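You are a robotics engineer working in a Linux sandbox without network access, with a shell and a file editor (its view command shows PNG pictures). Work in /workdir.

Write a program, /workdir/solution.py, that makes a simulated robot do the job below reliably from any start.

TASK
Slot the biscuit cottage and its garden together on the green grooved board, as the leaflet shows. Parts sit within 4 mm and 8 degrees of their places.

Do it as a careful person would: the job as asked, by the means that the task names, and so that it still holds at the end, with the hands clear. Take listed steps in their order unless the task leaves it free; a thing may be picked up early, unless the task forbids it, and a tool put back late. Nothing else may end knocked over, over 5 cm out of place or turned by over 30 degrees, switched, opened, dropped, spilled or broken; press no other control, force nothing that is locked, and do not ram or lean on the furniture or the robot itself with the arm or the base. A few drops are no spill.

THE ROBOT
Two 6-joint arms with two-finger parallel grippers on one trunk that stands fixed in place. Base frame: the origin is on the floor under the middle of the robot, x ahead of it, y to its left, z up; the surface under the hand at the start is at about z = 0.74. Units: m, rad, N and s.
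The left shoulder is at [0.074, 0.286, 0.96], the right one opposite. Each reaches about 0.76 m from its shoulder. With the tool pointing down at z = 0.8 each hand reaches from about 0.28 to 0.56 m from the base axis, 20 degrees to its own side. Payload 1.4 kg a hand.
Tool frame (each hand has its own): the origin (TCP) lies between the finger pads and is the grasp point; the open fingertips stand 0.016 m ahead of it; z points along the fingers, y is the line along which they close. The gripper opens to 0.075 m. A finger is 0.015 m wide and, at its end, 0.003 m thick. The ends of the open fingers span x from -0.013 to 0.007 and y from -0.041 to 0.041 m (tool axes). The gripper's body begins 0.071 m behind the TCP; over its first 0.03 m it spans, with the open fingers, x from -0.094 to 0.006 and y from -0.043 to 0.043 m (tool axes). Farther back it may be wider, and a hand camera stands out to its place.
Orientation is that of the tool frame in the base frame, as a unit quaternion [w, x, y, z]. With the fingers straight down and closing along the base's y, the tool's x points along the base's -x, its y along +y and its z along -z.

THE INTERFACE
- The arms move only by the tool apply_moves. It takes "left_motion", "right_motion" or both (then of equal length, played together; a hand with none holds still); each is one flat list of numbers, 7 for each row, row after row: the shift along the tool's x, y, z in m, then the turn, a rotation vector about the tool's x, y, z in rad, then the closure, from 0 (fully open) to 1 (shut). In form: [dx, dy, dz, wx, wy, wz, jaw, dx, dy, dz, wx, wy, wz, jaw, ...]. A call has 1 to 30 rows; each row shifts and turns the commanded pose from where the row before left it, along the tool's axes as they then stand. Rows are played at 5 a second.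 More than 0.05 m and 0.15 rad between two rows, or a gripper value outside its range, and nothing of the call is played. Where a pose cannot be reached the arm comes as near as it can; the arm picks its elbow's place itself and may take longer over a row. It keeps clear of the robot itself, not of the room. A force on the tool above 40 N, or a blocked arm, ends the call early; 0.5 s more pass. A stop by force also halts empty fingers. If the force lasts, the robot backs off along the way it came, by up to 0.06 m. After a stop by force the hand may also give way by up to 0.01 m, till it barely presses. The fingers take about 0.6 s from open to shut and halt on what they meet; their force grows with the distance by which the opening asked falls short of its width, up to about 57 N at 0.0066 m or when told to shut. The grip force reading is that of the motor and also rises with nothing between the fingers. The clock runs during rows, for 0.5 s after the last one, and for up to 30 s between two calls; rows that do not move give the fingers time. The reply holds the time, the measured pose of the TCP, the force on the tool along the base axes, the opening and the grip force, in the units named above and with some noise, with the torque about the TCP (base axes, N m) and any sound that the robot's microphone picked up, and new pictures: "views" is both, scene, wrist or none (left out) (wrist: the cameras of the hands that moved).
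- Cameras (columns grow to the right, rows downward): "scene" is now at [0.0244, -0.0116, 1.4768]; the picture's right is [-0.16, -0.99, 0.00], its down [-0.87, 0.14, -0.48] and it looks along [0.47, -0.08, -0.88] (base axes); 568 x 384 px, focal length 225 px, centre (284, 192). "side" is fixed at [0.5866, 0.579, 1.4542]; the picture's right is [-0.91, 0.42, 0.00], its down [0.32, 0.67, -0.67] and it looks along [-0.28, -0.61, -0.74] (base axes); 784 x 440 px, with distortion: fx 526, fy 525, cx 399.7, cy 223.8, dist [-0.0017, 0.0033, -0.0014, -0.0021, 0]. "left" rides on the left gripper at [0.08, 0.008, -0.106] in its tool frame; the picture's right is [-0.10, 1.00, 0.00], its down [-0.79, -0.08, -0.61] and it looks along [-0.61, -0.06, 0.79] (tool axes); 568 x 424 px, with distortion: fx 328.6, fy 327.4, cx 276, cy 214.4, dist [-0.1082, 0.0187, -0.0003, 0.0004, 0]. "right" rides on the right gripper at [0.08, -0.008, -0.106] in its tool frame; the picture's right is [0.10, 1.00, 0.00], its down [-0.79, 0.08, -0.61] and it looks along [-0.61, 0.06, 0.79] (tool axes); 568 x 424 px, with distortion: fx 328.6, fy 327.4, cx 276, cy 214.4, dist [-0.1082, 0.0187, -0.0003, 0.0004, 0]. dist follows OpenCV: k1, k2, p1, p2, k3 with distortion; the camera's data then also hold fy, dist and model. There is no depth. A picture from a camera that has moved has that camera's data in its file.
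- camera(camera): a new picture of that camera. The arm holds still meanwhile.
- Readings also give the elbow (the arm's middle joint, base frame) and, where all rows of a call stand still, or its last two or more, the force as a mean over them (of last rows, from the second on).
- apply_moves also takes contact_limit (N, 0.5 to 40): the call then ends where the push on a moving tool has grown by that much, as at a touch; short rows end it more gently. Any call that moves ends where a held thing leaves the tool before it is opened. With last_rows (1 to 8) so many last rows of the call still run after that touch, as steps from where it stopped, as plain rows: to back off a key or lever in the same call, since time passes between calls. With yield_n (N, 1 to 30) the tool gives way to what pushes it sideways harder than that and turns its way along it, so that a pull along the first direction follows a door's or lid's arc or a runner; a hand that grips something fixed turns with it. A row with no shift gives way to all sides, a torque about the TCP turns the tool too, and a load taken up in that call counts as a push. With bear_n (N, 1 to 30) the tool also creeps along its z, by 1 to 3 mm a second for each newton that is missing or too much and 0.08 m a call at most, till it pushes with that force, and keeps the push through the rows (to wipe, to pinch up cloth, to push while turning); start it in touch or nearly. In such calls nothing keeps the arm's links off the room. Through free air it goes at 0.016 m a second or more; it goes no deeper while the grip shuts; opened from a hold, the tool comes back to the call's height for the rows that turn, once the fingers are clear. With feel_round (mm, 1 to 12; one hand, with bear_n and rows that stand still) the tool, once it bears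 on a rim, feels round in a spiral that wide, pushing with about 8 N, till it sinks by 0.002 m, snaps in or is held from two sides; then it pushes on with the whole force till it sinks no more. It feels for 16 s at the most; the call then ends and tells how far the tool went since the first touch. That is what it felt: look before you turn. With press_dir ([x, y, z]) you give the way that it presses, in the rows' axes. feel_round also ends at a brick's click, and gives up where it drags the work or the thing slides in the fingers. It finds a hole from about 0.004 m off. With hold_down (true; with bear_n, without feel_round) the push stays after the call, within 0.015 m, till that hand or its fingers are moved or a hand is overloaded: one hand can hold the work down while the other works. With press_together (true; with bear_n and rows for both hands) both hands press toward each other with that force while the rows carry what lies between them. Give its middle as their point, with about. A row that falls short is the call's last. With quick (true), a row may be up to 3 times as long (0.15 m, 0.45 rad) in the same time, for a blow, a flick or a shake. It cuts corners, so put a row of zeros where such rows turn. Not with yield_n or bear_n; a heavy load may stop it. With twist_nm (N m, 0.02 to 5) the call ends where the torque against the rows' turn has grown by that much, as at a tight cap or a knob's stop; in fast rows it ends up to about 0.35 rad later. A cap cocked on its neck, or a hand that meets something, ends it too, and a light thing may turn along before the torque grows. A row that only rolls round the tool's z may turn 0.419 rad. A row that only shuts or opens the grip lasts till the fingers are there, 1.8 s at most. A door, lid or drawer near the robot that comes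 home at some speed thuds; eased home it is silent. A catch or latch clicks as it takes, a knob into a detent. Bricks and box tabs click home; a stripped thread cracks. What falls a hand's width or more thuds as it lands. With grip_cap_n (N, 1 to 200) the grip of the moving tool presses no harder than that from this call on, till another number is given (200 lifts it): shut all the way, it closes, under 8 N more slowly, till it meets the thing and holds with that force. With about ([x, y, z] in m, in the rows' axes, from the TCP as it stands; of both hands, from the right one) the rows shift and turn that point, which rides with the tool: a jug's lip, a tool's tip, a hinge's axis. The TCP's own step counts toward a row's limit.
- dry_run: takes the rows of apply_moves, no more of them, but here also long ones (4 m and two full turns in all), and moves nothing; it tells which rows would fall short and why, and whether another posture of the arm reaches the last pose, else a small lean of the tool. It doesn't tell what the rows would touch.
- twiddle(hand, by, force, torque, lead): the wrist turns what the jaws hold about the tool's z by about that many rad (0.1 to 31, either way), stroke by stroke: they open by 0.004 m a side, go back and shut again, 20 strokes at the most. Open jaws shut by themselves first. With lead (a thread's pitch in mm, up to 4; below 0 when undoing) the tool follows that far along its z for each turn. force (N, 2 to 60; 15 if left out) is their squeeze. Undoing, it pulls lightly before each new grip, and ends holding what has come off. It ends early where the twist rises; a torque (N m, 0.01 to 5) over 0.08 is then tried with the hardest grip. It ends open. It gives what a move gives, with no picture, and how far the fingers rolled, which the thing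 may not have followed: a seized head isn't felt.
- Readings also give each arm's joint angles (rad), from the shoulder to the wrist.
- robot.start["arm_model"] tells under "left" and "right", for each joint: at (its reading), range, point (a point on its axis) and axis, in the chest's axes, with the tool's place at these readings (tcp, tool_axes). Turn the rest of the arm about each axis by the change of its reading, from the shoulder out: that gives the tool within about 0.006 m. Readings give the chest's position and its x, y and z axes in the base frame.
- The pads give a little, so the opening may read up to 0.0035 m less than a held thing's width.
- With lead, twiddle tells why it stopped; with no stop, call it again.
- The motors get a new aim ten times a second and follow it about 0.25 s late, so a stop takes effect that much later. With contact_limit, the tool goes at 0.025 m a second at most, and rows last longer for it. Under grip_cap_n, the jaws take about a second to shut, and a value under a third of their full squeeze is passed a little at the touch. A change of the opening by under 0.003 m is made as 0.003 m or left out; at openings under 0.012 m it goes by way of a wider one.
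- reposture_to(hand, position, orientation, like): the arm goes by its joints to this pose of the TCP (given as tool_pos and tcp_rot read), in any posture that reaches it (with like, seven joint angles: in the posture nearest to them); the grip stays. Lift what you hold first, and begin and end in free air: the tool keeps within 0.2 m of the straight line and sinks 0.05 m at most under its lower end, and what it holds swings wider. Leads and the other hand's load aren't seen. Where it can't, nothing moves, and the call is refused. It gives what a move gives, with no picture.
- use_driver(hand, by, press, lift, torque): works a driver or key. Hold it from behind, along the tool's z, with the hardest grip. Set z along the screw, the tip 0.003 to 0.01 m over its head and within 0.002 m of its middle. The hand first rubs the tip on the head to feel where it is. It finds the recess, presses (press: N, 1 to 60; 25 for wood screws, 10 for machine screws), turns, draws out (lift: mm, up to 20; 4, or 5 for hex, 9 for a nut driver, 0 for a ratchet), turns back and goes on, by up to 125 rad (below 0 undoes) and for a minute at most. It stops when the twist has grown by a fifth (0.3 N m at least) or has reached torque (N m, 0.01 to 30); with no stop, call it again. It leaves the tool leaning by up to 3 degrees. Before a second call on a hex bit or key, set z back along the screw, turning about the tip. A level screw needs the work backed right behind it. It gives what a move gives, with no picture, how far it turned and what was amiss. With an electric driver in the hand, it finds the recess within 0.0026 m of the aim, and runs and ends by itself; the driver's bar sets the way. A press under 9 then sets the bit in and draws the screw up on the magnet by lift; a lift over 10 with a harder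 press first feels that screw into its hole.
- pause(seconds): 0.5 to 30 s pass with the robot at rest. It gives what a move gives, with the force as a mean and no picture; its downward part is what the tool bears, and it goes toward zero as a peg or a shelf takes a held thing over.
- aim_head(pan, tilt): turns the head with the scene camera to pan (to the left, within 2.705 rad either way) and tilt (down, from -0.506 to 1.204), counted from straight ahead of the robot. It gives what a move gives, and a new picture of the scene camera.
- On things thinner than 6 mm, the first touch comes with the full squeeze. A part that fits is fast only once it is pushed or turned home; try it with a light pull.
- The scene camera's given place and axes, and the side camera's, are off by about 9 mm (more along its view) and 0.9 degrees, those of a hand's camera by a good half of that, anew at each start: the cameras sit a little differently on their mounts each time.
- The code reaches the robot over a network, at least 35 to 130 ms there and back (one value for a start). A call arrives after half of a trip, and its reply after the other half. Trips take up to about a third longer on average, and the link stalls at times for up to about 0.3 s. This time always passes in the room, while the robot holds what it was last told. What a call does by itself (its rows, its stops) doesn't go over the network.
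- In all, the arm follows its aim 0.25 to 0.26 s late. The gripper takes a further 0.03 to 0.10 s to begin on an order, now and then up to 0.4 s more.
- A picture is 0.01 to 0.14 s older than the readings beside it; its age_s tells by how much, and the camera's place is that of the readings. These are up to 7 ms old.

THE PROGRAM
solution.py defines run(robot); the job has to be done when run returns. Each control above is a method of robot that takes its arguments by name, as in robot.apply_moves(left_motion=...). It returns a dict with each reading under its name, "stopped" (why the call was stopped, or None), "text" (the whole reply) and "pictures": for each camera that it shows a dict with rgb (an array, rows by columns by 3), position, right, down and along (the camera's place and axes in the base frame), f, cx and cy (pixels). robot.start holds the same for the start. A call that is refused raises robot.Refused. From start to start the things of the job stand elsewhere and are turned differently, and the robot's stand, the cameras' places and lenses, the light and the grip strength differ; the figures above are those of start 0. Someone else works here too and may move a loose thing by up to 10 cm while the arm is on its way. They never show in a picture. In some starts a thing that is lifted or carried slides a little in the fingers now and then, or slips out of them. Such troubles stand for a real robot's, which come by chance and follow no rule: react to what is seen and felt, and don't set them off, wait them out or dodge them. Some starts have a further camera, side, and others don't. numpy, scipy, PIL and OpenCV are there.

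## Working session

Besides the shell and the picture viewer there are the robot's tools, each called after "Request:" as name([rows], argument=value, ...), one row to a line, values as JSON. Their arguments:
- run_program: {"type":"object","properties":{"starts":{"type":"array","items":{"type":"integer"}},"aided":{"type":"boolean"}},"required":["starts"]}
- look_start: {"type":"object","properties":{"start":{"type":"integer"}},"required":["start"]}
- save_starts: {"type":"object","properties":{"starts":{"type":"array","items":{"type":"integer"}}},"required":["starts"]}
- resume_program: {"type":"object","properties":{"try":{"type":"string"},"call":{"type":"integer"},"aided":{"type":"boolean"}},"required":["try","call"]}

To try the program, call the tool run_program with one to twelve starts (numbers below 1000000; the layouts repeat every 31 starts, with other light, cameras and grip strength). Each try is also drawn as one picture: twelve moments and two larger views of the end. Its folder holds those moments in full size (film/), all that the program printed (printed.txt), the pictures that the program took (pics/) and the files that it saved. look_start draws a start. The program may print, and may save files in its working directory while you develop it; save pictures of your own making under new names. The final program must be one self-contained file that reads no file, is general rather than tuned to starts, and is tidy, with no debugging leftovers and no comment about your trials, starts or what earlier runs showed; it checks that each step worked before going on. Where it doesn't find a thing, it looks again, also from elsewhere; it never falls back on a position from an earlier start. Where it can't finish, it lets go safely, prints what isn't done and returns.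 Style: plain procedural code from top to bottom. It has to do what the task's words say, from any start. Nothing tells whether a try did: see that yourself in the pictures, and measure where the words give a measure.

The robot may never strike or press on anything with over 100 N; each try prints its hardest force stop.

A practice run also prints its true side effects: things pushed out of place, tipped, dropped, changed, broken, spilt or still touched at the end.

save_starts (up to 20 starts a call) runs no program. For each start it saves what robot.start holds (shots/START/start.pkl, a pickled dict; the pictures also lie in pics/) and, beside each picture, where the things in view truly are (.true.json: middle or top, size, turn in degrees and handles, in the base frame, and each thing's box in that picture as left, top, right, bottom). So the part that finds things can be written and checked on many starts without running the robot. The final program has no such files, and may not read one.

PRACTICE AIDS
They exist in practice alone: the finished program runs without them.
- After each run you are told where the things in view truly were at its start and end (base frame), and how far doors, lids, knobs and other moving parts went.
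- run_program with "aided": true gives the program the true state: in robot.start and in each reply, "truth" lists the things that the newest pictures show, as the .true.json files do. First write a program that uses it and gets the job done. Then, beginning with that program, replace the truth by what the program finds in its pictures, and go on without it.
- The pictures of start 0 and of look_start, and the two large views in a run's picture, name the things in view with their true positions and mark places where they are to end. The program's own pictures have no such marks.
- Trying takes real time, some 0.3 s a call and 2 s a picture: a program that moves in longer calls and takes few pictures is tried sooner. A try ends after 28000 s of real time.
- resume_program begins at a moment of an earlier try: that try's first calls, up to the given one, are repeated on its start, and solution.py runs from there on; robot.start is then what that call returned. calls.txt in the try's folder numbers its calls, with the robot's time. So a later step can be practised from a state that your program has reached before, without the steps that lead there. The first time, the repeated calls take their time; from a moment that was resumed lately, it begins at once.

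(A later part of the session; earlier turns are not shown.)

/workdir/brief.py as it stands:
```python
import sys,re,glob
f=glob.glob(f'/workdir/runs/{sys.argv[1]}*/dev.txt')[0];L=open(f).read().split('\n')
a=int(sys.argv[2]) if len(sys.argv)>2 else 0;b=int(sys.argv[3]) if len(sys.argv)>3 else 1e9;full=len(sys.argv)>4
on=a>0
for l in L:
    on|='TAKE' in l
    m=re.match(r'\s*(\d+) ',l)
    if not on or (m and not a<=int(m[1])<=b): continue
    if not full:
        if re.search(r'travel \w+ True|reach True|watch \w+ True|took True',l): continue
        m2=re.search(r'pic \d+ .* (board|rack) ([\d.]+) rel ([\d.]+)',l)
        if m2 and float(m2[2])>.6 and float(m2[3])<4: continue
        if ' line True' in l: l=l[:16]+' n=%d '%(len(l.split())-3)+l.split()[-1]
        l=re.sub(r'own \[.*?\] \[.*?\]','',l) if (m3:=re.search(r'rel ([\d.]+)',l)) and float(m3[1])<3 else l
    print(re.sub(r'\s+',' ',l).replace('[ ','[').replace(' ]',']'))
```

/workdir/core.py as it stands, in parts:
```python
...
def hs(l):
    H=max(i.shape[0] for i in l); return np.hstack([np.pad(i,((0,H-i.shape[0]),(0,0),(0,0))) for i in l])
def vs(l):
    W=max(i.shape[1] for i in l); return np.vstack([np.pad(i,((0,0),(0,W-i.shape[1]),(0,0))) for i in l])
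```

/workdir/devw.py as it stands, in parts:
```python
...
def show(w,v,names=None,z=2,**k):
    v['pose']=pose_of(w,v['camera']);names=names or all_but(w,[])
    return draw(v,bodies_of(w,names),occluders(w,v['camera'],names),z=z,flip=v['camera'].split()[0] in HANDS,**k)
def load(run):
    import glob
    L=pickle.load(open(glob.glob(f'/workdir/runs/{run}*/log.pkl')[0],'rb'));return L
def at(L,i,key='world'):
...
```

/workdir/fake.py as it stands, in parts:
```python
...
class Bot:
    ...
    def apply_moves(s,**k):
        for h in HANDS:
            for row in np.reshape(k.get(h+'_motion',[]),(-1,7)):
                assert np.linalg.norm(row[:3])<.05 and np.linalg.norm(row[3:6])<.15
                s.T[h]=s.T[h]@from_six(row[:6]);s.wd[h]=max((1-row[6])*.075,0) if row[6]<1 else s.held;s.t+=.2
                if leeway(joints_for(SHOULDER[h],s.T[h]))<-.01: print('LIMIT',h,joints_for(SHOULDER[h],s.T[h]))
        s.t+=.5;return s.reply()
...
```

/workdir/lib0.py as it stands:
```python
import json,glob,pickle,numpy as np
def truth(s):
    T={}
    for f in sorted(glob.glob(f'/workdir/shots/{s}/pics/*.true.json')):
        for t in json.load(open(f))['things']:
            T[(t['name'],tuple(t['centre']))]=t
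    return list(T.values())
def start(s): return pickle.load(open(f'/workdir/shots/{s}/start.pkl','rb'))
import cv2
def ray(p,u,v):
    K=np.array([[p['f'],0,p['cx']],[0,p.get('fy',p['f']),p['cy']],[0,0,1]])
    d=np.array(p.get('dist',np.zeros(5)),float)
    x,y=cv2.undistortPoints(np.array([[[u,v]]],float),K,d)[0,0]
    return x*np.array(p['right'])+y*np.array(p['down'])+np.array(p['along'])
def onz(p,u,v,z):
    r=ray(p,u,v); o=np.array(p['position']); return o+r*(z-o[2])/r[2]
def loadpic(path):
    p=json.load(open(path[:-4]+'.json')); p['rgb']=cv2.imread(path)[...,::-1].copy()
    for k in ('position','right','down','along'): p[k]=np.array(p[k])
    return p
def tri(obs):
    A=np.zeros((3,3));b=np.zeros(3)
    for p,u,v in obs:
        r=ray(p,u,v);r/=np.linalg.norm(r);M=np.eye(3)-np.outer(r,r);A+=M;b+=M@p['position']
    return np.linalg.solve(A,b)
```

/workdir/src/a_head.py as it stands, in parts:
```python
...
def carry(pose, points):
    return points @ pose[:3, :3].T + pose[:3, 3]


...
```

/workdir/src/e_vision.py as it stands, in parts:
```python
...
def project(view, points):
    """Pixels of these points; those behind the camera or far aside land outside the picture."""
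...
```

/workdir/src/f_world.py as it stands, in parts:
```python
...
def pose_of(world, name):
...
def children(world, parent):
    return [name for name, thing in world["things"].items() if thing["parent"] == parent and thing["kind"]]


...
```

```bash
cd /workdir && sed -n 1,45p runs/017_start4/dev.txt | cut -c1-120 | grep -v travel; echo ---;  python brief.py 017_start7
```

```text
  10    pic 0 scene board None rel 0.0 own [0. 0. 0.] [0. 0. 0.] 
  14    pic 0 scene house rack 0.69 rel 17.8 own [-1.5  2.8 -0. ] [-0.  -0.   2.5] 
  20    pic 0 scene garden rack 0.71 rel 10.4 own [ 6.1 -1.3 -0. ] [-0.   0.  -0.8] 
  20    pic 0 scene roof 1 0.93 rel 7.0 own [ 4.5  1.1 -0. ] [-0.   0.  -1.5] 
  21    pic 0 scene roof 2 0.85 rel 3.4 own [-2.4 -0.1 -0. ] [-0.   0.   6.1] 
  22    pic 0 scene gumdrop 1 None rel 0.0 own [0. 0. 0.] [0. 0. 0.] 
  22    pic 0 scene gumdrop 2 None rel 0.0 own [0. 0. 0.] [0. 0. 0.] 
  31    pic 1 left  board 0.83 rel 39.7 own [ 5.4 10.   0. ] [-0.   0.   0.1] 
  33    pic 2 left  board 0.81 rel 9.3 own [ 0.   1.1 -0. ] [-0.   0.   0.8] 
  37    pic 3 left  board 0.82 rel 16.4 own [3.9 7.6 0. ] [-0.   0.   0.6] 
  42    pic 4 left  board 0.05 rel 0.0 own [0. 0. 0.] [0. 0. 0.] 
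  44    pic 5 left  board 0.14 rel 0.0 own [0. 0. 0.] [0. 0. 0.] 
  55    pic 6 right board 0.24 rel 0.0 own [0. 0. 0.] [0. 0. 0.] 
  57    pic 7 right board 0.13 rel 0.0 own [0. 0. 0.] [0. 0. 0.] 
  61    pic 8 right board 0.16 rel 0.0 own [0. 0. 0.] [0. 0. 0.] 
  63    pic 9 right board 0.09 rel 0.0 own [0. 0. 0.] [0. 0. 0.] 
  66    pic 10 right board 0.09 rel 0.0 own [0. 0. 0.] [0. 0. 0.] 
  66 survey False
  66 board [501.8  -6.2 740. ] [ -0.    0.  -88.6]
  66 house rack [577.8 258.4 740. ] [ -0.    0.  -93.4]
  66 garden rack [ 480.  -288.4  740. ] [ -0.    0.  -78.9]
  66 roof 1 [430.6 245.1 740. ] [-0.  -0.  98.4]
  66 roof 2 [341.7 216.6 740. ] [-0.   0.  86.1]
  66 gumdrop 1 [ 303. -281.  740.] [0. 0. 0.]
  66 gumdrop 2 [ 321. -126.  740.] [0. 0. 0.]
  67 TAKE cleft tree 8 right edge-28 at [-0. -3. 63.] tilt 0 cost 0.9 to board [82. 56.] call 27
  71    pic 11 right garden rack 0.72 rel 43.0 own [4.9 7.3 0. ] [-0.   0.   0.7] 
  72    reach True [ 2.4 -0.3  1.4] [0.1 0.3 0.2] call 30
  73    reach True [-1.  -0.4 -0.2] [0.2 0.  0.1] call 32
  74    reach True [-0.5 -0.8  0.6] [-0.1 -0.1  0. ] call 33
  78    reach True [-0.7  0.8  0.3] [-0.   0.1 -0.1] call 36
---
 89 TAKE cleft tree 8 right edge-28 at [-0. -3. 63.] tilt 0 cost 0.9 to board [82. 56.] call 40
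 112 pic 18 left cleft tree 8 0.77 rel 1.9 TRUE-EST [-0.1 -0.3 -0.2] tilt 4/3
 113 pic 19 right cleft tree 8 0.63 rel 0.4 TRUE-EST [-0.3 -0.5 0.1] tilt 4/3
 115 line True n=3 12.2/0.6/-4
 119 lower True 12.2/0.6/-4 7.4/0.2/-1 7.0/0.9/6 -0.5/2.8/8
 124 pic 20 left cleft tree 8 0.82 rel 0.3 TRUE-EST [0.6 -1.3 -0.1] tilt 0/0
 124 set True cleft tree 8 misfit [0.4 0.3] call 63 t 149.5
 125 TAKE wall 1 left face-28 at [0. 0. 50.] tilt 0 cost 0.9 to board [-9. 36.] call 63
 160 pic 22 right wall 1 0.76 rel 3.6 own [0.7 0.5 -0.3] [0.3 -0.1 0.2] TRUE-EST [1.8 -0. 0.] tilt 1/1
 161 pic 23 left wall 1 0.72 rel 1.3 TRUE-EST [0.2 -1.1 -0.8] tilt 1/0
 164 line True n=3 14.6/0.7/0
 170 lower True 14.6/0.7/0 8.7/2.0/2 8.4/1.6/10 1.3/3.3/11 1.7/2.9/9 1.4/2.6/11
 175 pic 24 right wall 1 0.81 rel 0.8 TRUE-EST [1.8 -0.8 0.6] tilt 0/1
 175 set True wall 1 misfit [0.7 1.2] call 87 t 201.3
 176 TAKE wall 2 left edge-21 at [-0. -2. 61.] tilt 0 cost 1.6 to board [-81. 36.] call 87
 199 pic 26 right wall 2 0.65 rel 5.4 own [-0.3 -2.6 -1.2] [-1.3 0.4 0.3] TRUE-EST [4.5 -0.8 1.6] tilt 1/2
 201 pic 27 left wall 2 0.46 rel 0.0 TRUE-EST [3.7 -0.6 1.1] tilt 1/2
 204 line True n=3 16.2/0.6/2
 226 lower False 16.2/0.6/2 9.1/1.8/3 8.1/2.2/10 7.4/3.3/17 7.0/3.4/20 W 5.5/10.4/18 5.9/10.3/13 5.7/10.3/16 5.6/10.3/19 W 5.1/9.8/18 5.0/9.9/21 W 3.6/11.7/20
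 230 pic 28 right wall 2 0.74 rel 4.0 own [1.7 -2.4 2.6] [7.4 -1.7 -1.8] TRUE-EST [7.7 -1.2 2.6] tilt 3/8
 232 pic 29 left wall 2 0.5 rel 4.3 own [0.5 4. 1.] [-8.7 -0.1 1.9] TRUE-EST [1.6 -0.8 -0.6] tilt 3/3
 237 line True n=5 14.2/0.4/-4
 241 lower True 14.2/0.4/-4 11.4/1.4/1 3.1/1.3/1 -0.0/0.4/1
 247 pic 30 right wall 2 0.84 rel 0.3 TRUE-EST [0.5 -0.6 0.2] tilt 0/1
 247 set True wall 2 misfit [0.4 0.7] call 129 t 270.8
 248 TAKE pointed tree 9 right edge-35 at [-0. -3. 63.] tilt 0 cost 1.3 to board [82. 56.] call 129
 273 pic 32 left pointed tree 9 0.82 rel 4.2 own [-0.2 1.7 -1.5] [0.4 0.3 -0.3] TRUE-EST [-2.5 -2.5 2.2] tilt 1/1
 275 pic 33 right pointed tree 9 0.67 rel 2.5 TRUE-EST [-0.5 -1.7 0.3] tilt 1/0
 277 line True n=3 78.2/0.7/0
 300 lower False 78.2/0.7/0 72.7/2.1/3 61.8/1.4/-0 52.9/0.3/-1 47.3/1.7/1 39.1/0.7/1 33.6/0.6/3 32.2/2.3/10 31.8/2.8/17 31.6/3.0/21 W 31.4/4.8/21 31.2/4.6/24 W 30.8/4.9/24
 306 pic 34 left pointed tree 9 0.8 rel 2.6 TRUE-EST [-1.5 -2. 1.5] tilt 1/1
 308 pic 35 right pointed tree 9 0.67 rel 0.2 TRUE-EST [-1.2 -1.8 1.1] tilt 1/1
 311 line True n=4 77.5/0.7/-0
 324 lower True 77.5/0.7/-0 72.4/0.9/2 62.9/1.2/1 54.1/0.8/0 44.7/1.5/-1 41.6/1.3/3 30.2/1.3/0 25.1/2.2/3 16.3/1.0/2 7.7/0.6/2 0.4/0.2/2
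 329 pic 36 left pointed tree 9 0.92 rel 0.4 TRUE-EST [0.4 -1. 0.2] tilt 0/1
 329 set True pointed tree 9 misfit [0.5 0.6] call 179 t 353.6
 329 TAKE gable 3 left edge-42 at [-0. -4. 114.] tilt 0 cost 1.0 to board [-45. 70.] call 179
 359 pic 38 right gable 3 0.73 rel 4.6 own [0.4 3.7 -0.9] [1.1 -0.2 -0.6] TRUE-EST [1.9 -2.1 -0.2] tilt 1/1
 361 pic 39 left gable 3 0.53 rel 1.6 TRUE-EST [1.8 -2.2 0.1] tilt 1/1
 363 line True n=3 63.9/0.4/-2
 377 lower True 63.9/0.4/-2 56.4/0.7/-2 49.0/2.0/-2 42.8/1.9/0 33.4/0.8/-1 24.9/0.5/-2 19.0/0.6/1 11.1/1.0/1 1.5/0.5/-1 0.3/0.3/-1
 383 pic 40 right gable 3 0.63 rel 0.6 TRUE-EST [1. -1. -0.3] tilt 0/0
 383 set True gable 3 misfit [0.5 0.4] call 207 t 407.2
 383 TAKE gable 4 left edge-35 at [-0. -3. 115.] tilt 0 cost 0.9 to board [-45. 1.] call 207
 386 pic 41 left house rack 0.52 rel 1.2 
 408 pic 42 right gable 4 0.68 rel 1.6 TRUE-EST [1.3 -1.8 -0.5] tilt 1/1
 410 pic 43 left gable 4 0.57 rel 1.3 TRUE-EST [1. -2. -0.6] tilt 1/1
 412 line True n=3 62.8/0.7/-5
 428 lower True 62.8/0.7/-5 56.3/1.2/-3 48.9/2.0/-3 42.8/1.3/-1 36.1/0.4/0 28.4/1.4/1 20.0/1.7/0 10.7/1.6/-1 4.7/0.6/1 0.1/0.4/1
 433 pic 44 right gable 4 0.53 rel 0.7 TRUE-EST [0.1 -0. -0.3] tilt 0/0
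 433 set True gable 4 misfit [0.5 0.5] call 235 t 452.1
 433 TAKE roof 1 right edge-35 at [-9. 0. 17.] tilt 0 cost 0.6 to board [-10. 36.] call 235
 444 pic 45 right roof 1 0.99 rel 5.6 own [-0.1 0.7 0.] [0. -0. 0.] 
 465 pic 46 left roof 1 0.94 rel 5.8 own [2. -0.3 1.7] [-0.4 -0.4 0.1] TRUE-EST [0.7 -0.7 0.5] tilt 57/33
 467 pic 47 right board 0.5 rel 2.3 
 468 pic 47 right roof 1 0.83 rel 0.6 TRUE-EST [0.9 -0.8 0.3] tilt 57/33
 474 line True n=8 16.7/0.2/0
 479 lower True 16.7/0.2/0 11.6/0.4/3 1.6/1.7/1 0.4/1.4/2
 484 pic 48 left roof 1 0.93 rel 0.9 TRUE-EST [0.8 -0.7 0.6] tilt 55/35
 484 set True roof 1 misfit [0.8 0.7] call 267 t 510.0
 484 TAKE roof 2 left edge+0 at [-0. 0. 16.] tilt 0 cost 0.0 to board [-80. 36.] call 267
 489 pic 49 left roof 2 0.95 rel 2.9 
 506 pic 50 right roof 2 0.97 rel 1.5 TRUE-EST [1.9 -0.7 -0.5] tilt 57/34
 508 pic 51 left roof 2 0.86 rel 1.2 TRUE-EST [1.6 -0.6 -0.2] tilt 57/34
 514 line True n=6 17.2/0.6/-3
 538 lower True 17.2/0.6/-3 13.5/1.2/1 11.8/2.5/8 10.7/3.5/14 9.5/5.1/18 8.1/6.1/20 W 2.6/9.5/15 3.2/5.5/9 2.8/5.3/11
 549 pic 52 right board 0.63 rel 13.3 own [13.7 -1.2 -0.] [0. 0. -0.7] 
 549 pic 52 right roof 2 0.36 rel 0.0 TRUE-EST [76.3 -0.1 -0.4] tilt 55/34
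 549 set False roof 2 misfit [0. 0.] call 297 t 563.7
 550 TAKE toadstool 6 right edge-42 at [-0. -4. 29.] tilt 0 cost 1.4 to board [-85. -52.] call 297
 583 pic 54 left board 0.62 rel 4.0 own [-0.2 -0.1 -0.] [0. -0. -0.] 
 584 pic 54 left toadstool 6 0.74 rel 1.4 TRUE-EST [1.8 0.7 -1.4] tilt 0/0
 587 pic 55 right toadstool 6 0.71 rel 0.5 TRUE-EST [-0. -1.6 0.2] tilt 0/0
 593 line True n=6 12.7/0.6/1
 597 lower True 12.7/0.6/1 8.4/1.3/4 1.0/1.5/5
 603 pic 56 left toadstool 6 0.89 rel 0.2 TRUE-EST [1.1 -1.2 0.1] tilt 0/0
 603 set True toadstool 6 misfit [0. 0.6] call 323 t 616.5
 604 TAKE frog 7 right edge-21 at [-0. -2. 44.] tilt 0 cost 0.8 to board [62. -34.] call 323
 629 pic 58 left frog 7 0.59 rel 0.9 TRUE-EST [1.5 -0.3 -0.2] tilt 0/0
 632 pic 59 right frog 7 0.37 rel 0.0 TRUE-EST [1.1 -0.6 0.] tilt 0/0
 636 line True n=4 15.1/0.7/3
 640 lower True 15.1/0.7/3 7.0/0.5/3 -0.1/0.2/3
 646 pic 60 left frog 7 0.69 rel 0.3 TRUE-EST [1.1 0. -0.2] tilt 0/0
 646 set True frog 7 misfit [0.3 0.1] call 344 t 655.2
 647 TAKE gumdrop 1 left edge-35 at [-10. 0. 19.] tilt 0 cost 0.5 to board [-45. 70.] call 344
 652 pic 61 left gumdrop 1 0.84 rel 3.6 own [0.9 2.9 0.] [0. 0. 1.7] 
 678 pic 62 right board 0.57 rel 1.4 
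 678 pic 62 right gumdrop 1 0.98 rel 1.5 
 680 pic 63 left gumdrop 1 0.98 rel 0.5 
 683 line True n=3 23.0/0.8/1
 705 lower True 23.0/0.8/1 15.7/0.8/2 8.4/0.7/2 6.0/2.4/8 5.5/2.8/12 4.3/2.7/14 4.4/2.9/17 W 3.4/3.8/16
 711 pic 64 right board 0.57 rel 0.3 
 711 pic 64 right gumdrop 1 0.97 rel 8.8 own [1.6 -0.2 8.5] [0.7 -0.2 -0.1] 
 711 set True gumdrop 1 misfit [8.7 0.8] call 370 t 711.4
 712 TAKE gumdrop 1 left edge-35 at [-10. 0. 19.] tilt 0 cost 0.6 to board [-45. 70.] call 370
 732 pic 66 right board 0.46 rel 0.0 
 733 pic 66 right gumdrop 1 0.97 rel 3.2 own [-0.6 -0.2 -0.5] [-0. 0.5 -0.] 
 735 pic 67 left board 0.55 rel 2.0 
 736 pic 67 left gumdrop 1 0.9 rel 2.3 
 737 line True n=2 22.5/0.7/-3
 751 lower True 22.5/0.7/-3 18.0/1.5/1 16.1/6.9/6 5.4/1.5/3 4.6/0.8/8 3.0/3.2/13 3.3/3.1/10 2.9/3.1/13
 759 pic 68 right board 0.57 rel 1.3 
 759 pic 68 right gumdrop 1 0.91 rel 8.7 own [1.9 0.3 8.3] [0.8 0.2 0.1] 
 759 set True gumdrop 1 misfit [8.5 0.8] call 396 t 751.8
 760 TAKE gumdrop 1 left edge-35 at [-10. 0. 19.] tilt 0 cost 0.6 to board [-45. 70.] call 396
 787 pic 70 right gumdrop 1 0.97 rel 2.7 
 790 pic 71 left board 0.6 rel 0.8 
 790 pic 71 left gumdrop 1 0.97 rel 1.4 
 791 line True n=2 22.2/0.6/-2
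 830 lower True 22.2/0.6/-2 17.5/1.0/2 8.1/0.6/0 5.7/2.7/6 5.1/2.8/11 5.4/2.8/15 4.0/2.8/17 W 3.6/3.5/16 4.7/2.1/12 2.6/2.2/12 3.5/2.4/10 3.5/2.4/13 2.2/3.5/15 W 2.2/3.6/15
 836 pic 72 right gumdrop 1 0.95 rel 7.6 own [1. 1.9 7.2] [-1. 0.5 0.1] 
 836 set True gumdrop 1 misfit [7.5 1.1] call 428 t 810.6
 837 TAKE gumdrop 1 left edge-35 at [-10. 0. 19.] tilt 0 cost 0.6 to board [-45. 70.] call 428
 859 pic 74 right board 0.59 rel 1.2 
 859 pic 74 right gumdrop 1 0.97 rel 1.5 
 861 pic 75 left board 0.6 rel 0.7 
 861 pic 75 left gumdrop 1 0.98 rel 0.2 
 862 line True n=2 23.4/0.8/0
 894 lower False 23.4/0.8/0 17.5/0.4/2 8.7/0.7/1 5.9/2.2/6 5.0/2.7/11 4.6/2.5/15 4.3/2.6/17 W 4.3/3.2/17 4.1/3.3/20 W 4.0/3.7/20
 902 pic 76 right gumdrop 1 0.97 rel 1.5 
 904 pic 77 left board 0.58 rel 1.2 
 904 pic 77 left gumdrop 1 0.94 rel 0.4 
 908 line True n=4 23.2/0.5/1
 938 lower False 23.2/0.5/1 14.2/0.7/1 6.9/0.6/1 6.0/2.7/7 4.7/3.8/15 4.8/3.4/18 W 4.7/3.5/17 4.5/3.6/20 W 4.4/4.3/20
 946 pic 78 right gumdrop 1 1.0 rel 1.4 
 948 pic 79 left board 0.58 rel 1.2 
 948 pic 79 left gumdrop 1 0.98 rel 0.2 
 951 line True n=3 19.8/0.7/-1
 985 lower False 19.8/0.7/-1 14.5/0.2/1 6.6/0.6/1 6.1/2.4/7 4.8/3.1/15 4.7/2.9/18 W 4.7/3.4/18 4.4/3.5/20 W 4.6/4.5/20
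 991 pic 80 right gumdrop 1 0.97 rel 0.8 
 994 pic 81 left board 0.58 rel 1.3 
 994 pic 81 left gumdrop 1 0.92 rel 0.1 
 996 line True n=2 22.1/0.9/-4
1040 lower False 22.1/0.9/-4 14.1/0.5/-4 12.0/0.6/2 6.5/1.4/4 5.4/2.6/10 4.8/2.7/15 4.8/2.7/18 W 4.9/3.1/18 4.5/3.0/20 W 4.6/4.0/20
1048 pic 82 right gumdrop 1 0.97 rel 1.1 
1051 pic 83 left board 0.57 rel 1.0 
1051 pic 83 left gumdrop 1 0.94 rel 0.1 
1054 line True n=3 20.8/0.5/-3
1098 lower False 20.8/0.5/-3 16.7/0.4/1 8.3/1.2/1 6.0/2.7/6 5.0/2.8/11 5.2/2.3/15 5.0/2.5/18 W 5.0/3.2/18 4.8/3.5/21 W 5.2/4.3/21
1105 set False gumdrop 1 misfit [28.6 0.2] call 513 t 957.6
1105 FAILED gumdrop
```

```bash
cd /workdir && python brief.py 017_start9 | grep -v "pic .* 0\.[6-9][0-9]* rel [0-2]\." | cut -c1-330 | sed -n 1,75p; ls v | head -80
```

```text
 86 TAKE cleft tree 8 right face-42 at [-11. 0. 58.] tilt 0 cost 0.4 to board [82. 56.] call 41
 130 line True n=5 11.6/0.7/-4
 136 lower True 11.6/0.7/-4 9.9/2.2/2 3.7/1.0/4 2.8/2.6/7 1.5/2.2/11
 141 set True cleft tree 8 misfit [0.4 0.4] call 70 t 159.7
 141 TAKE wall 1 left face+0 at [0. 0. 50.] tilt 0 cost 0.0 to board [-81. 36.] call 70
 162 travel right False [0.25 -0.327 0.99] lead [0.3 1.1 0.9] [-0.2 0.2 -0.1] call 83
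 174 pic 22 right wall 1 0.76 rel 4.5 own [-1.7 2.8 -1.4] [2.8 1.1 0.9] TRUE-EST [-2.2 -0.7 0.5] tilt 0/3
 176 pic 23 left wall 1 0.5 rel 0.0 TRUE-EST [-2.1 -0.7 0.5] tilt 0/3
 179 line True n=4 12.3/0.5/4
 183 lower True 12.3/0.5/4 8.2/0.9/8 7.5/0.5/14 1.1/2.2/11
 188 set True wall 1 misfit [0.4 0.3] call 97 t 214.7
 189 TAKE wall 2 left face+0 at [18. 0. 50.] tilt 0 cost 1.3 to board [-9. 36.] call 97
 213 pic 27 left wall 2 0.47 rel 0.0 TRUE-EST [-1.2 -0.9 -0.3] tilt 0/2
 218 line True n=5 14.1/0.9/4
 223 lower True 14.1/0.9/4 9.0/0.5/7 8.4/0.6/14 8.2/0.3/18 -0.2/1.6/13
 228 set True wall 2 misfit [0.5 0.5] call 122 t 258.1
 228 TAKE pointed tree 9 right edge-42 at [-0. -4. 62.] tilt 0 cost 2.6 to board [82. 56.] call 122
 258 pic 30 left pointed tree 9 0.86 rel 4.3 own [0.5 2.2 -0.5] [2. -0.1 0.7] TRUE-EST [-2.2 1.6 1.3] tilt 2/1
 262 line True n=3 78.2/0.4/1
 275 lower True 78.2/0.4/1 69.4/1.5/0 56.7/2.4/-5 47.1/0.8/-6 44.8/2.1/-1 39.1/2.6/2 31.9/0.6/3 23.6/0.5/2 16.6/0.5/3 6.6/0.9/1 0.1/2.1/1
 281 set True pointed tree 9 misfit [0.5 0.6] call 154 t 320.0
 281 TAKE gable 3 left edge-28 at [-0. -3. 115.] tilt 0 cost 0.8 to board [-45. 1.] call 154
 311 pic 34 right gable 3 0.25 rel 0.0 TRUE-EST [0.5 -0.3 -0.3] tilt 1/1
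 314 pic 35 left gable 3 0.36 rel 0.0 TRUE-EST [-0.6 -2.9 0.7] tilt 1/1
 317 line True n=5 64.9/0.8/3
 344 lower False 64.9/0.8/3 60.2/0.8/7 52.1/0.3/6 43.6/1.1/6 37.0/0.9/7 30.2/1.3/8 29.7/4.4/14 29.7/4.5/18 29.4/4.4/21 W 29.3/5.1/20 29.0/5.4/23 W 28.4/8.8/23
 351 pic 36 right gable 3 0.29 rel 0.0 TRUE-EST [-0.4 2. 0.3] tilt 4/1
 353 pic 37 left gable 3 0.23 rel 0.0 TRUE-EST [-1.4 0.2 0.9] tilt 4/1
 356 line True n=3 64.6/0.5/3
 390 lower False 64.6/0.5/3 60.5/2.2/7 53.6/4.1/8 46.9/2.3/8 40.6/2.2/9 34.8/1.1/9 30.0/2.7/10 29.6/0.9/15 29.5/2.4/18 29.3/2.6/21 W 29.1/6.3/20 29.2/6.6/24 W 28.8/9.6/23
 397 pic 38 right gable 3 0.28 rel 0.0 TRUE-EST [-0.5 0.6 -0.7] tilt 3/1
 399 pic 39 left gable 3 0.3 rel 0.0 TRUE-EST [-1.1 -1. 0.8] tilt 3/1
 408 line True n=9 65.5/1.2/0
 443 lower False 65.5/1.2/0 59.2/1.8/2 53.8/3.8/4 46.9/2.1/6 41.0/2.0/8 33.8/3.0/8 30.7/1.0/12 30.4/0.9/15 29.8/1.0/17 29.5/1.0/21 W 29.2/4.0/20 28.9/3.8/24 W 29.3/10.7/24
 449 pic 40 right gable 3 0.27 rel 0.0 TRUE-EST [-0.7 2.7 -0.3] tilt 5/0
 452 pic 41 left gable 3 0.23 rel 0.0 TRUE-EST [-0.6 1.7 0.2] tilt 5/1
 455 line True n=4 66.1/0.4/3
 484 lower False 66.1/0.4/3 60.2/1.6/6 51.4/0.6/5 43.7/0.8/5 35.2/0.9/4 29.3/1.3/6 21.1/3.0/6 14.7/5.4/8 14.0/3.9/14 13.4/5.2/17 13.6/5.9/21 W 12.8/9.3/20 12.6/9.2/24 W 12.4/14.0/23
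 490 pic 42 right gable 3 0.31 rel 0.0 TRUE-EST [-2.2 8.9 0.9] tilt 14/1
 493 pic 43 left board 0.53 rel 1.0 
 493 pic 43 left gable 3 0.22 rel 0.0 TRUE-EST [-1.7 8.3 1.2] tilt 14/1
 497 line True n=4 64.6/0.7/0
 541 lower True 64.6/0.7/0 60.1/0.5/4 54.1/0.8/6 47.7/2.8/7 38.0/2.0/5 28.9/0.7/4 24.1/1.7/7 16.4/4.3/7 12.7/5.2/11 11.8/5.2/14 10.9/7.1/17 10.2/9.9/20 W 9.1/12.7/19 9.5/11.9/15 9.4/11.9/18 9.2/11.8/20 W 8.7/11.4/20 8.9/11.5/24 W -6.5/6.7/9
 546 pic 44 right board 0.52 rel 0.9 
 546 pic 44 right gable 3 0.1 rel 0.0 TRUE-EST [-23. 11.9 -40.] tilt 90/0
 546 set False gable 3 misfit [0. 0.] call 276 t 522.6
 546 TAKE gable 4 left edge-35 at [-0. -3. 115.] tilt 0 cost 0.9 to board [-45. 70.] call 276
 573 pic 46 right board 0.39 rel 0.0 
 573 pic 46 right gable 4 0.37 rel 0.0 TRUE-EST [-0.5 0.7 0.8] tilt 1/0
 577 pic 47 left gable 4 0.23 rel 0.0 TRUE-EST [-0.2 0.1 0.7] tilt 1/0
 580 line True n=3 65.4/0.9/6
 613 lower False 65.4/0.9/6 58.5/0.3/7 50.0/1.0/6 41.7/0.5/6 34.2/1.5/6 26.2/1.0/6 22.2/1.0/10 21.7/2.2/14 21.1/4.1/17 20.9/5.8/21 W 20.7/10.2/20 20.2/10.7/23 W 20.5/14.1/23
 620 pic 48 right board 0.39 rel 0.0 
 621 pic 48 right gable 4 0.46 rel 0.0 TRUE-EST [-2.1 5.5 1.3] tilt 7/0
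 624 pic 49 left gable 4 0.33 rel 0.0 TRUE-EST [-1. 4.8 1.] tilt 7/0
 629 line True n=4 67.9/0.8/5
 704 lower True 67.9/0.8/5 59.2/3.5/5 52.9/1.8/6 44.3/1.4/6 36.0/1.4/6 28.4/0.9/6 19.7/0.5/5 14.7/3.0/8 13.5/6.6/14 13.4/6.7/18 13.2/7.0/21 W 12.7/11.4/20 12.4/11.1/23 W 11.1/17.1/22 11.0/12.3/14 10.8/11.9/17 10.5/11.9/20 W 9.8/14.4/20 8.8/18.0/22 W 4.7/13.4/18 4.9/9.0/12 4.4/8.6/14 3.7/9.3/16 W -9.6/10.7/3
 710 pic 50 right board 0.36 rel 0.0 
 710 pic 50 right gable 4 0.21 rel 0.0 TRUE-EST [-2.7 25. -34.] tilt 88/0
 710 set False gable 4 misfit [0. 0.] call 339 t 638.0
 710 TAKE roof 2 left edge+28 at [7. 0. 17.] tilt 0 cost 1.6 to board [-10. 36.] call 339
 716 pic 51 left roof 2 0.9 rel 8.7 own [7.6 0.6 -0.] [0. 0. 5.2] 
 736 pic 52 right board 0.51 rel 2.1 
 739 pic 53 left board 0.58 rel 1.4 
 739 pic 53 left roof 2 0.58 rel 0.5 TRUE-EST [0.1 -1. -0.4] tilt 56/33
 742 line True n=3 18.8/0.9/0
 746 lower True 18.8/0.9/0 12.9/0.8/2 1.6/1.8/-1 -0.8/0.8/-2
 750 pic 54 right board 0.45 rel 0.0 
 750 pic 54 right roof 2 0.03 rel 0.0 TRUE-EST [10.4 -12.7 -54.4] tilt 82/34
 750 set False roof 2 misfit [0. 0.] call 362 t 683.5
 750 TAKE roof 1 left edge+0 at [-0. 0. 16.] tilt 0 cost 0.0 to board [-80. 36.] call 362
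 786 pic 56 right board 0.47 rel 0.0 
 787 pic 56 right roof 1 0.79 rel 4.1 own [-0.9 -0.3 0.1] [-0.1 -0.1 0.1] TRUE-EST [0.6 -2.7 -0.1] tilt 57/33
 790 pic 57 left board 0.46 rel 0.0 
 792 line True n=2 20.9/0.1/6
a.png
b.png
fake.txt
```

```bash
cd /workdir && cat > t.py <<'E'
from devw import *
L=load('017_start7')
ims=[]
for i,n in ((50,'roof 2'),(52,'roof 2'),(62,'gumdrop 1'),(64,'gumdrop 1')):
    w,v=at(L,i,'after');p=project(v,pose_of(w,n)[None,:3,3])[0];p=np.array([568,424])-p
    x,y=int(np.clip(p[0]-95,0,378)),int(np.clip(p[1]-70,0,274))
    im=cv2.resize(v['rgb'].clip(0,255).astype('u1')[::-1,::-1,::-1][y:y+150,x:x+190],None,fx=3,fy=3,interpolation=cv2.INTER_CUBIC)
    ims.append(im)
cv2.imwrite('v/a.png',vs([hs(ims[:2]),hs(ims[2:])]))
E
OMP_NUM_THREADS=1 python t.py
```

```text
(no output)
```

View /workdir/v/a.png

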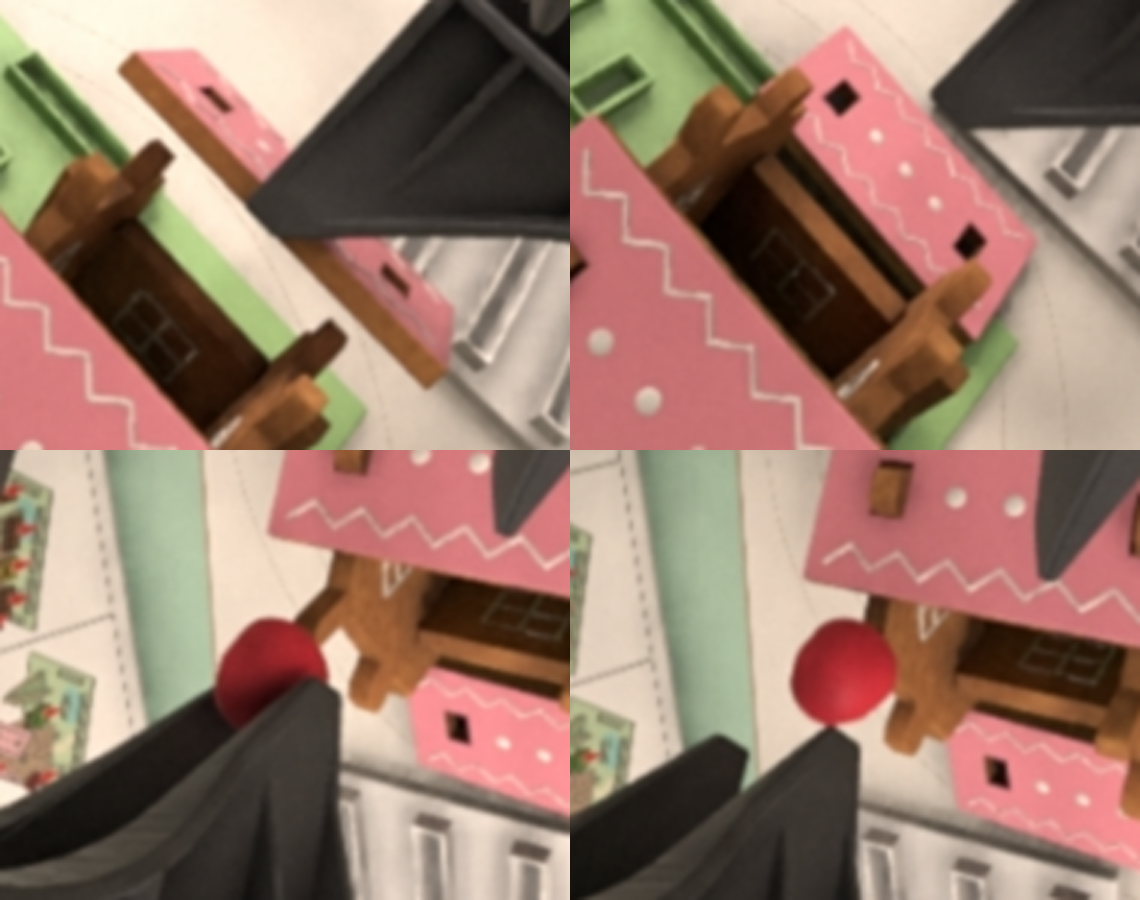

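```bash
cd /workdir && cat > t2.py <<'E'
from devw import *
L=load('017_start9')
ims=[]
for i,n in ((34,'gable 3'),(35,'gable 3'),(46,'gable 4'),(26,'wall 2')):
    w,v=at(L,i,'after');p=project(v,carry(pose_of(w,n),np.array([[0,0,.04]])))[0];p=np.array([568,424])-p
    x,y=int(np.clip(p[0]-140,0,288)),int(np.clip(p[1]-130,0,164))
    ims.append(show(w,v,[n],z=2,crop=(x,y,x+280,y+260)))
cv2.imwrite('v/b.png',vs([hs(ims[:2]),hs(ims[2:])]))
E
OMP_NUM_THREADS=1 python t2.py
```

```text
(no output)
```

View /workdir/v/b.png

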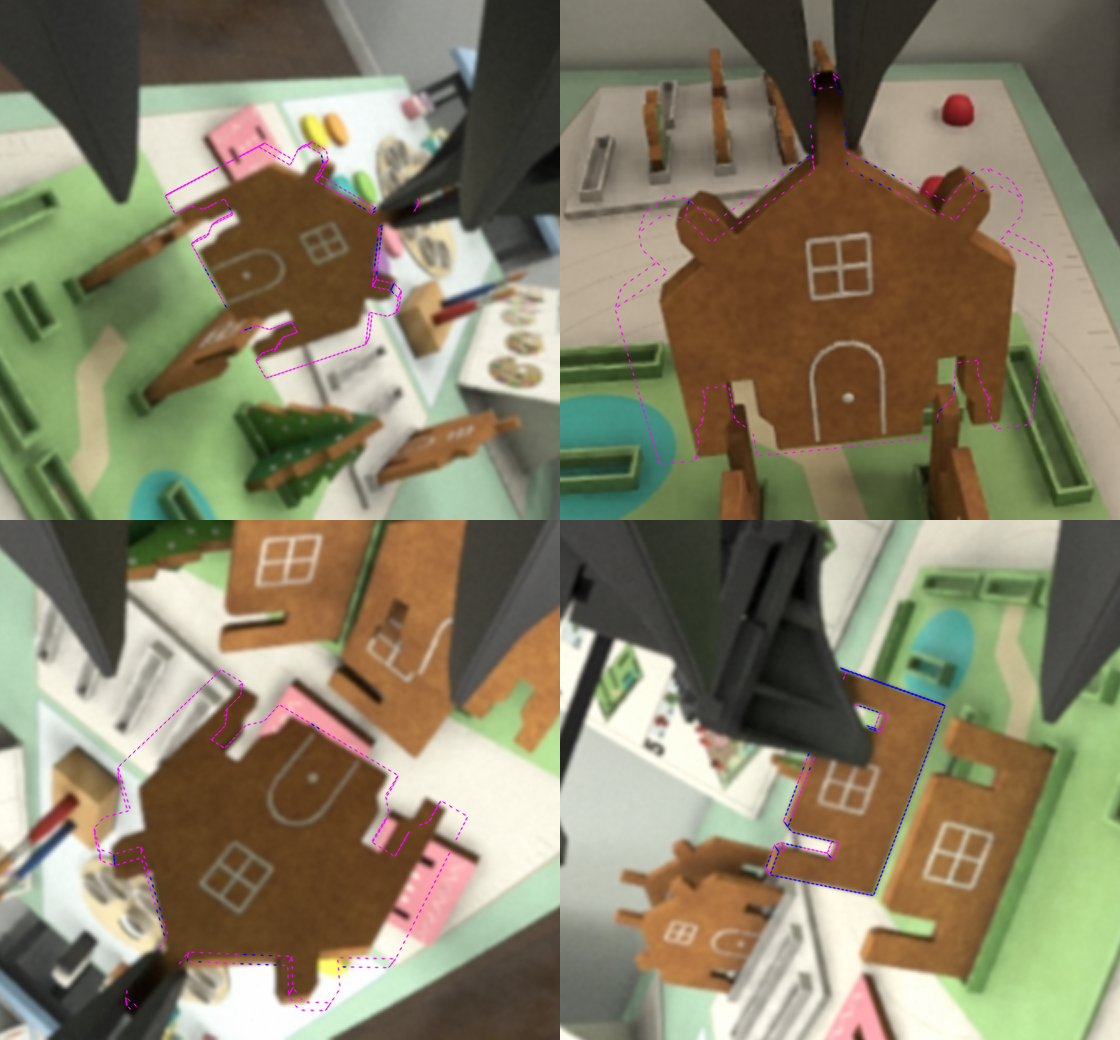

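```bash
cd /workdir && cat > t.py <<'E'
from devw import *
from collections import defaultdict
S=defaultdict(lambda:defaultdict(list))
for s in range(31):
    for t in truth(s): S[t['name']][tuple(t['size'])].append(s)
for k,v in S.items(): print(k,{a:sorted(set(b)) if len(v)>1 else len(b) for a,b in v.items()})
L=load('017_start9')
for i in (33,34,35,46):
    print(i,[t for t in L[i]['truth'] if 'gable' in t['name'] or 'board' in t['name']])
E
OMP_NUM_THREADS=1 python t.py
```

```text
grooved board {(0.29, 0.215, 0.014): 31}
wall biscuit {(0.108, 0.008, 0.06): 62}
gable biscuit {(0.112, 0.008, 0.118): 62}
cleft tree biscuit {(0.072, 0.008, 0.072): 31}
pointed tree biscuit {(0.072, 0.008, 0.09): 31}
frog biscuit {(0.054, 0.008, 0.054): 31}
toadstool biscuit {(0.044, 0.008, 0.048): 31}
fence biscuit {(0.068, 0.008, 0.038): 124}
gate biscuit {(0.044, 0.008, 0.046): 31}
roof biscuit {(0.112, 0.008, 0.058): 62}
33 [{'name': 'grooved board', 'centre': [0.454, 0.017, 0.747], 'size': [0.29, 0.215, 0.014], 'yaw': 7.0, 'tilt': 0, 'foot_top_z': [0.74, 0.754]}, {'name': 'gable biscuit', 'centre': [0.626, 0.241, 0.807], 'size': [0.112, 0.008, 0.118], 'yaw': -100.0, 'tilt': 0, 'foot_top_z': [0.748, 0.866]}, {'name': 'gable biscuit', 'centre': [0.584, 0.249, 0.807], 'size': [0.112, 0.008, 0.118], 'yaw': -100.0, 'tilt': 0, 'foot_top_z': [0.748, 0.866]}]
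34 [{'name': 'grooved board', 'centre': [0.454, 0.017, 0.747], 'size': [0.29, 0.215, 0.014], 'yaw': 7.0, 'tilt': 0, 'foot_top_z': [0.74, 0.754]}, {'name': 'gable biscuit', 'centre': [0.624, 0.241, 0.807], 'size': [0.112, 0.008, 0.118], 'yaw': -100.0, 'tilt': 0, 'foot_top_z': [0.748, 0.866]}, {'name': 'gable biscuit', 'centre': [0.408, 0.015, 0.876], 'size': [0.112, 0.008, 0.118], 'yaw': -173.0, 'tilt': 1, 'foot_top_z': [0.816, 0.936]}]
35 [{'name': 'grooved board', 'centre': [0.454, 0.017, 0.747], 'size': [0.29, 0.215, 0.014], 'yaw': 7.0, 'tilt': 0, 'foot_top_z': [0.74, 0.754]}, {'name': 'gable biscuit', 'centre': [0.624, 0.241, 0.807], 'size': [0.112, 0.008, 0.118], 'yaw': -100.0, 'tilt': 0, 'foot_top_z': [0.748, 0.866]}, {'name': 'gable biscuit', 'centre': [0.408, 0.015, 0.876], 'size': [0.112, 0.008, 0.118], 'yaw': -173.0, 'tilt': 1, 'foot_top_z': [0.816, 0.936]}]
46 [{'name': 'grooved board', 'centre': [0.455, 0.017, 0.747], 'size': [0.29, 0.215, 0.014], 'yaw': 7.0, 'tilt': 0, 'foot_top_z': [0.74, 0.754]}, {'name': 'gable biscuit', 'centre': [0.4, 0.083, 0.883], 'size': [0.112, 0.008, 0.118], 'yaw': -172.0, 'tilt': 1, 'foot_top_z': [0.823, 0.943]}, {'name': 'gable biscuit', 'centre': [0.386, 0.021, 0.764], 'size': [0.112, 0.008, 0.118], 'yaw': -173.0, 'tilt': 90, 'foot_top_z': [0.751, 0.777]}]
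```

```bash
cd /workdir && cat > t2.py <<'E'
from devw import *
L=load('017_start9')
w,v=at(L,35,'after')
P=pose_of(w,'gable 3');print(P,np.linalg.svd(P[:3,:3])[1]);print(w['things']['gable 3'])
print(SKINS['gable'].min(0),SKINS['gable'].max(0))
cv2.imwrite('v/b.png',show(w,v,None,z=2))
E
OMP_NUM_THREADS=1 python t2.py
```

```text
[[-0.99262511  0.12067207  0.01156072  0.40484549]
 [-0.12079739 -0.99261807 -0.0108336   0.01193146]
 [ 0.01016807 -0.0121502   0.99987448  0.81633875]
 [ 0.          0.          0.          1.        ]] [1. 1. 1.]
{'kind': 'gable', 'parent': 'left', 'local': array([[-0.        , -0.88182161, -0.47158313,  0.05376033],
       [-1.        ,  0.        ,  0.        , -0.        ],
       [ 0.        ,  0.47158313, -0.88182161,  0.10208677],
       [ 0.        ,  0.        ,  0.        ,  1.        ]])}
[-0.056 -0.004 -0.   ] [0.056 0.004 0.118]
```

View /workdir/v/b.png

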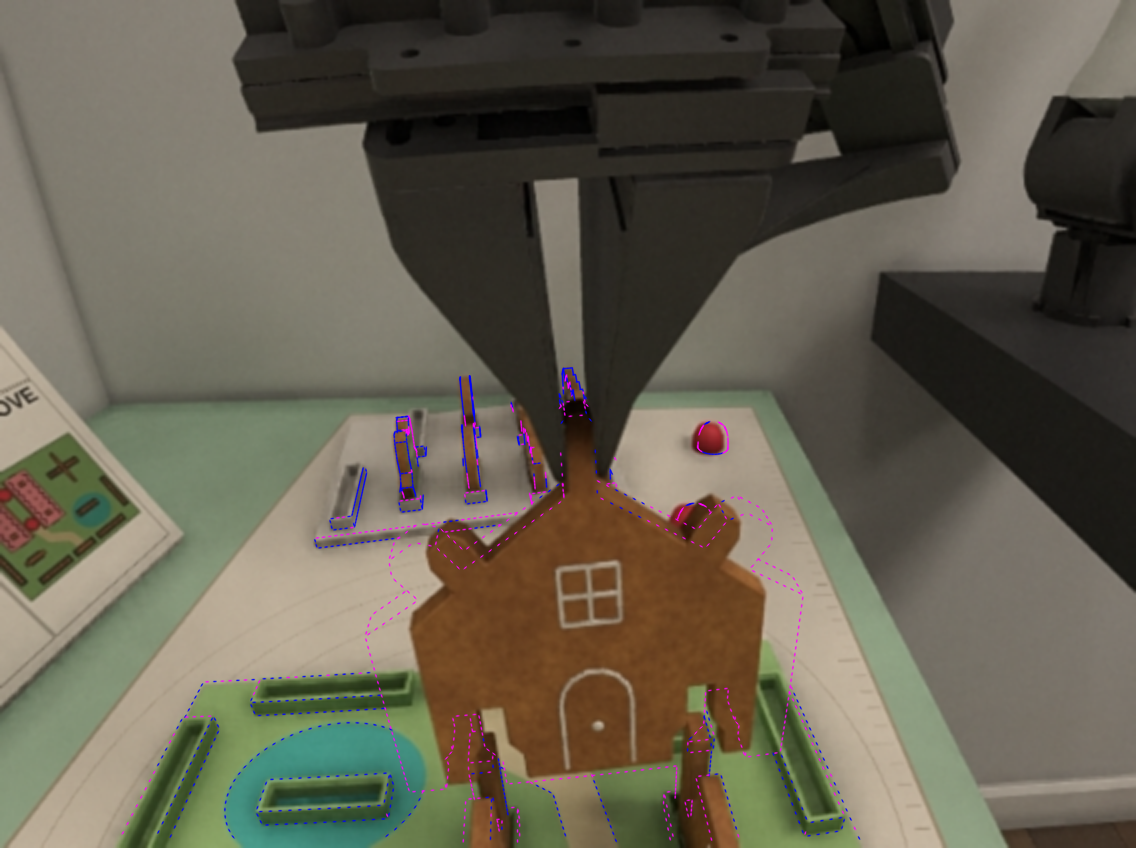

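```bash
cd /workdir && cat > t2.py <<'E'
from devw import *
for r in ('017_start2','017_start7','017_start9','017_start4'):
    L=load(r);seen=set();out=[]
    for e in L:
        w=e['world']
        for h in HANDS:
            for n in children(w,h):
                if n not in seen:
                    seen.add(n);T=w['things'][n]['local'];out.append('%s %s %.1f %.1fN'%(n,'F' if abs(T[1,1])>.9 and 'roof' not in n else 'E',w['reading'][h+'_grip_width']*1e3,w['reading'][h+'_gripper_force']))
    print(r,out)
E
OMP_NUM_THREADS=1 python t2.py; grep -A9 "TAKE gable 3" runs/017_start9/dev.txt | cut -c1-130; sed -n 156,166p runs/017_start9/calls.txt
```

```text
017_start2 ['cleft tree 8 F 6.3 34.9N', 'wall 1 F 7.0 25.6N', 'wall 2 E 60.0 10.0N', 'pointed tree 9 E 42.7 11.5N', 'gable 3 F 6.3 32.0N', 'gable 4 E 6.1 34.7N']
017_start7 ['cleft tree 8 E 42.5 10.3N', 'wall 1 F 6.3 27.8N', 'wall 2 E 59.9 8.5N', 'pointed tree 9 E 42.8 6.9N', 'gable 3 E 7.7 7.6N', 'gable 4 E 7.6 10.9N', 'roof 1 E 56.5 8.7N', 'roof 2 E 56.5 10.4N', 'toadstool 6 E 42.5 8.2N', 'frog 7 E 40.9 7.2N', 'gumdrop 1 F 23.8 5.4N']
017_start9 ['cleft tree 8 F 6.0 22.2N', 'wall 1 F 6.0 16.3N', 'wall 2 F 5.7 16.0N', 'pointed tree 9 E 42.3 10.1N', 'gable 3 E 6.3 12.3N', 'gable 4 E 6.3 12.2N', 'roof 2 E 56.4 11.9N', 'roof 1 E 56.4 10.9N', 'toadstool 6 F 6.0 16.1N', 'frog 7 E 40.2 12.3N', 'gumdrop 1 F 23.4 7.6N', 'gumdrop 2 F 23.7 7.2N', 'gate 5 F 6.9 21.2N', 'fence 3 F 5.7 14.4N', 'fence 2 F 5.7 14.4N', 'fence 1 F 6.0 17.2N', 'fence 4 F 6.3 17.7N']
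017_start4 ['cleft tree 8 E 42.5 7.4N', 'wall 1 F 5.6 14.6N']
 281 TAKE gable 3 left edge-28 at [ -0.  -3. 115.] tilt 0 cost 0.8 to board [-45.   1.] call 154
 285   travel left True [0.578 0.243 0.911] lead [ 3.2 -0.8  7.2] [-0.6  0.2  0.3] call 156
 286    pic 33 left  house rack 0.68 rel 1.6 own [-0.2  0.4 -0. ] [0.  0.  0.1] 
 287    reach True [-0.5 -0.6  0.2] [-0.1  0.   0.3] call 158
 288    reach True [-0.4 -0.5  1.4] [-0.2 -0.4 -0. ] call 159
 289    reach True [ 1.6 -0.2  1.3] [ 0.   0.6 -0.1] call 161
 294    reach True [ 0.5 -0.3 -0.1] [-0.1  0.   0. ] call 164
 294  took True 0.0063 call 164
 298   travel right True [ 0.251 -0.328  0.992] lead [2.1 1.7 0.1] [-0.1  0.1  0.1] call 165
 305   travel left True [0.405 0.009 0.933] lead [-2.6  0.8  1.7] [-0.5 -0.4  0.5] call 167
156 329.7 s apply_moves
157 329.8 s camera
158 331.4 s apply_moves
159 333.2 s apply_moves
160 334.6 s apply_moves
161 335.6 s apply_moves
162 337.5 s apply_moves
163 339.1 s apply_moves
164 340.3 s apply_moves
165 345.6 s apply_moves
166 352.4 s apply_moves
```

```bash
cd /workdir && cat > solution.py <<'E'
def run(robot):
    def go(op,n=2,**k):
        r=robot.apply_moves(left_motion=[0,0,0,0,0,0,1-op/75]*n,**k)
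        return '%.1f>%.1f/%.0f'%(op,r['left_grip_width']*1e3,r['left_gripper_force'])
    for i in range(2):
        print('pos',go(14,grip_cap_n=200),*[go(o,4) for o in (10,8,7.2,6.6,6.1)],go(6.1))
    print('direct',*[go(23)+' '+go(6.5,4) for i in range(4)])
    print('cap7',*[go(23)+' '+go(0,4,grip_cap_n=7) for i in range(5)])
    print('then11',go(0,3,grip_cap_n=11),go(0))
    print('cap7near',*[go(13)+' '+go(0,4,grip_cap_n=7) for i in range(3)])
    print('cap11',*[go(23)+' '+go(0,2,grip_cap_n=11) for i in range(3)])
E
```

```text
(no output)
```

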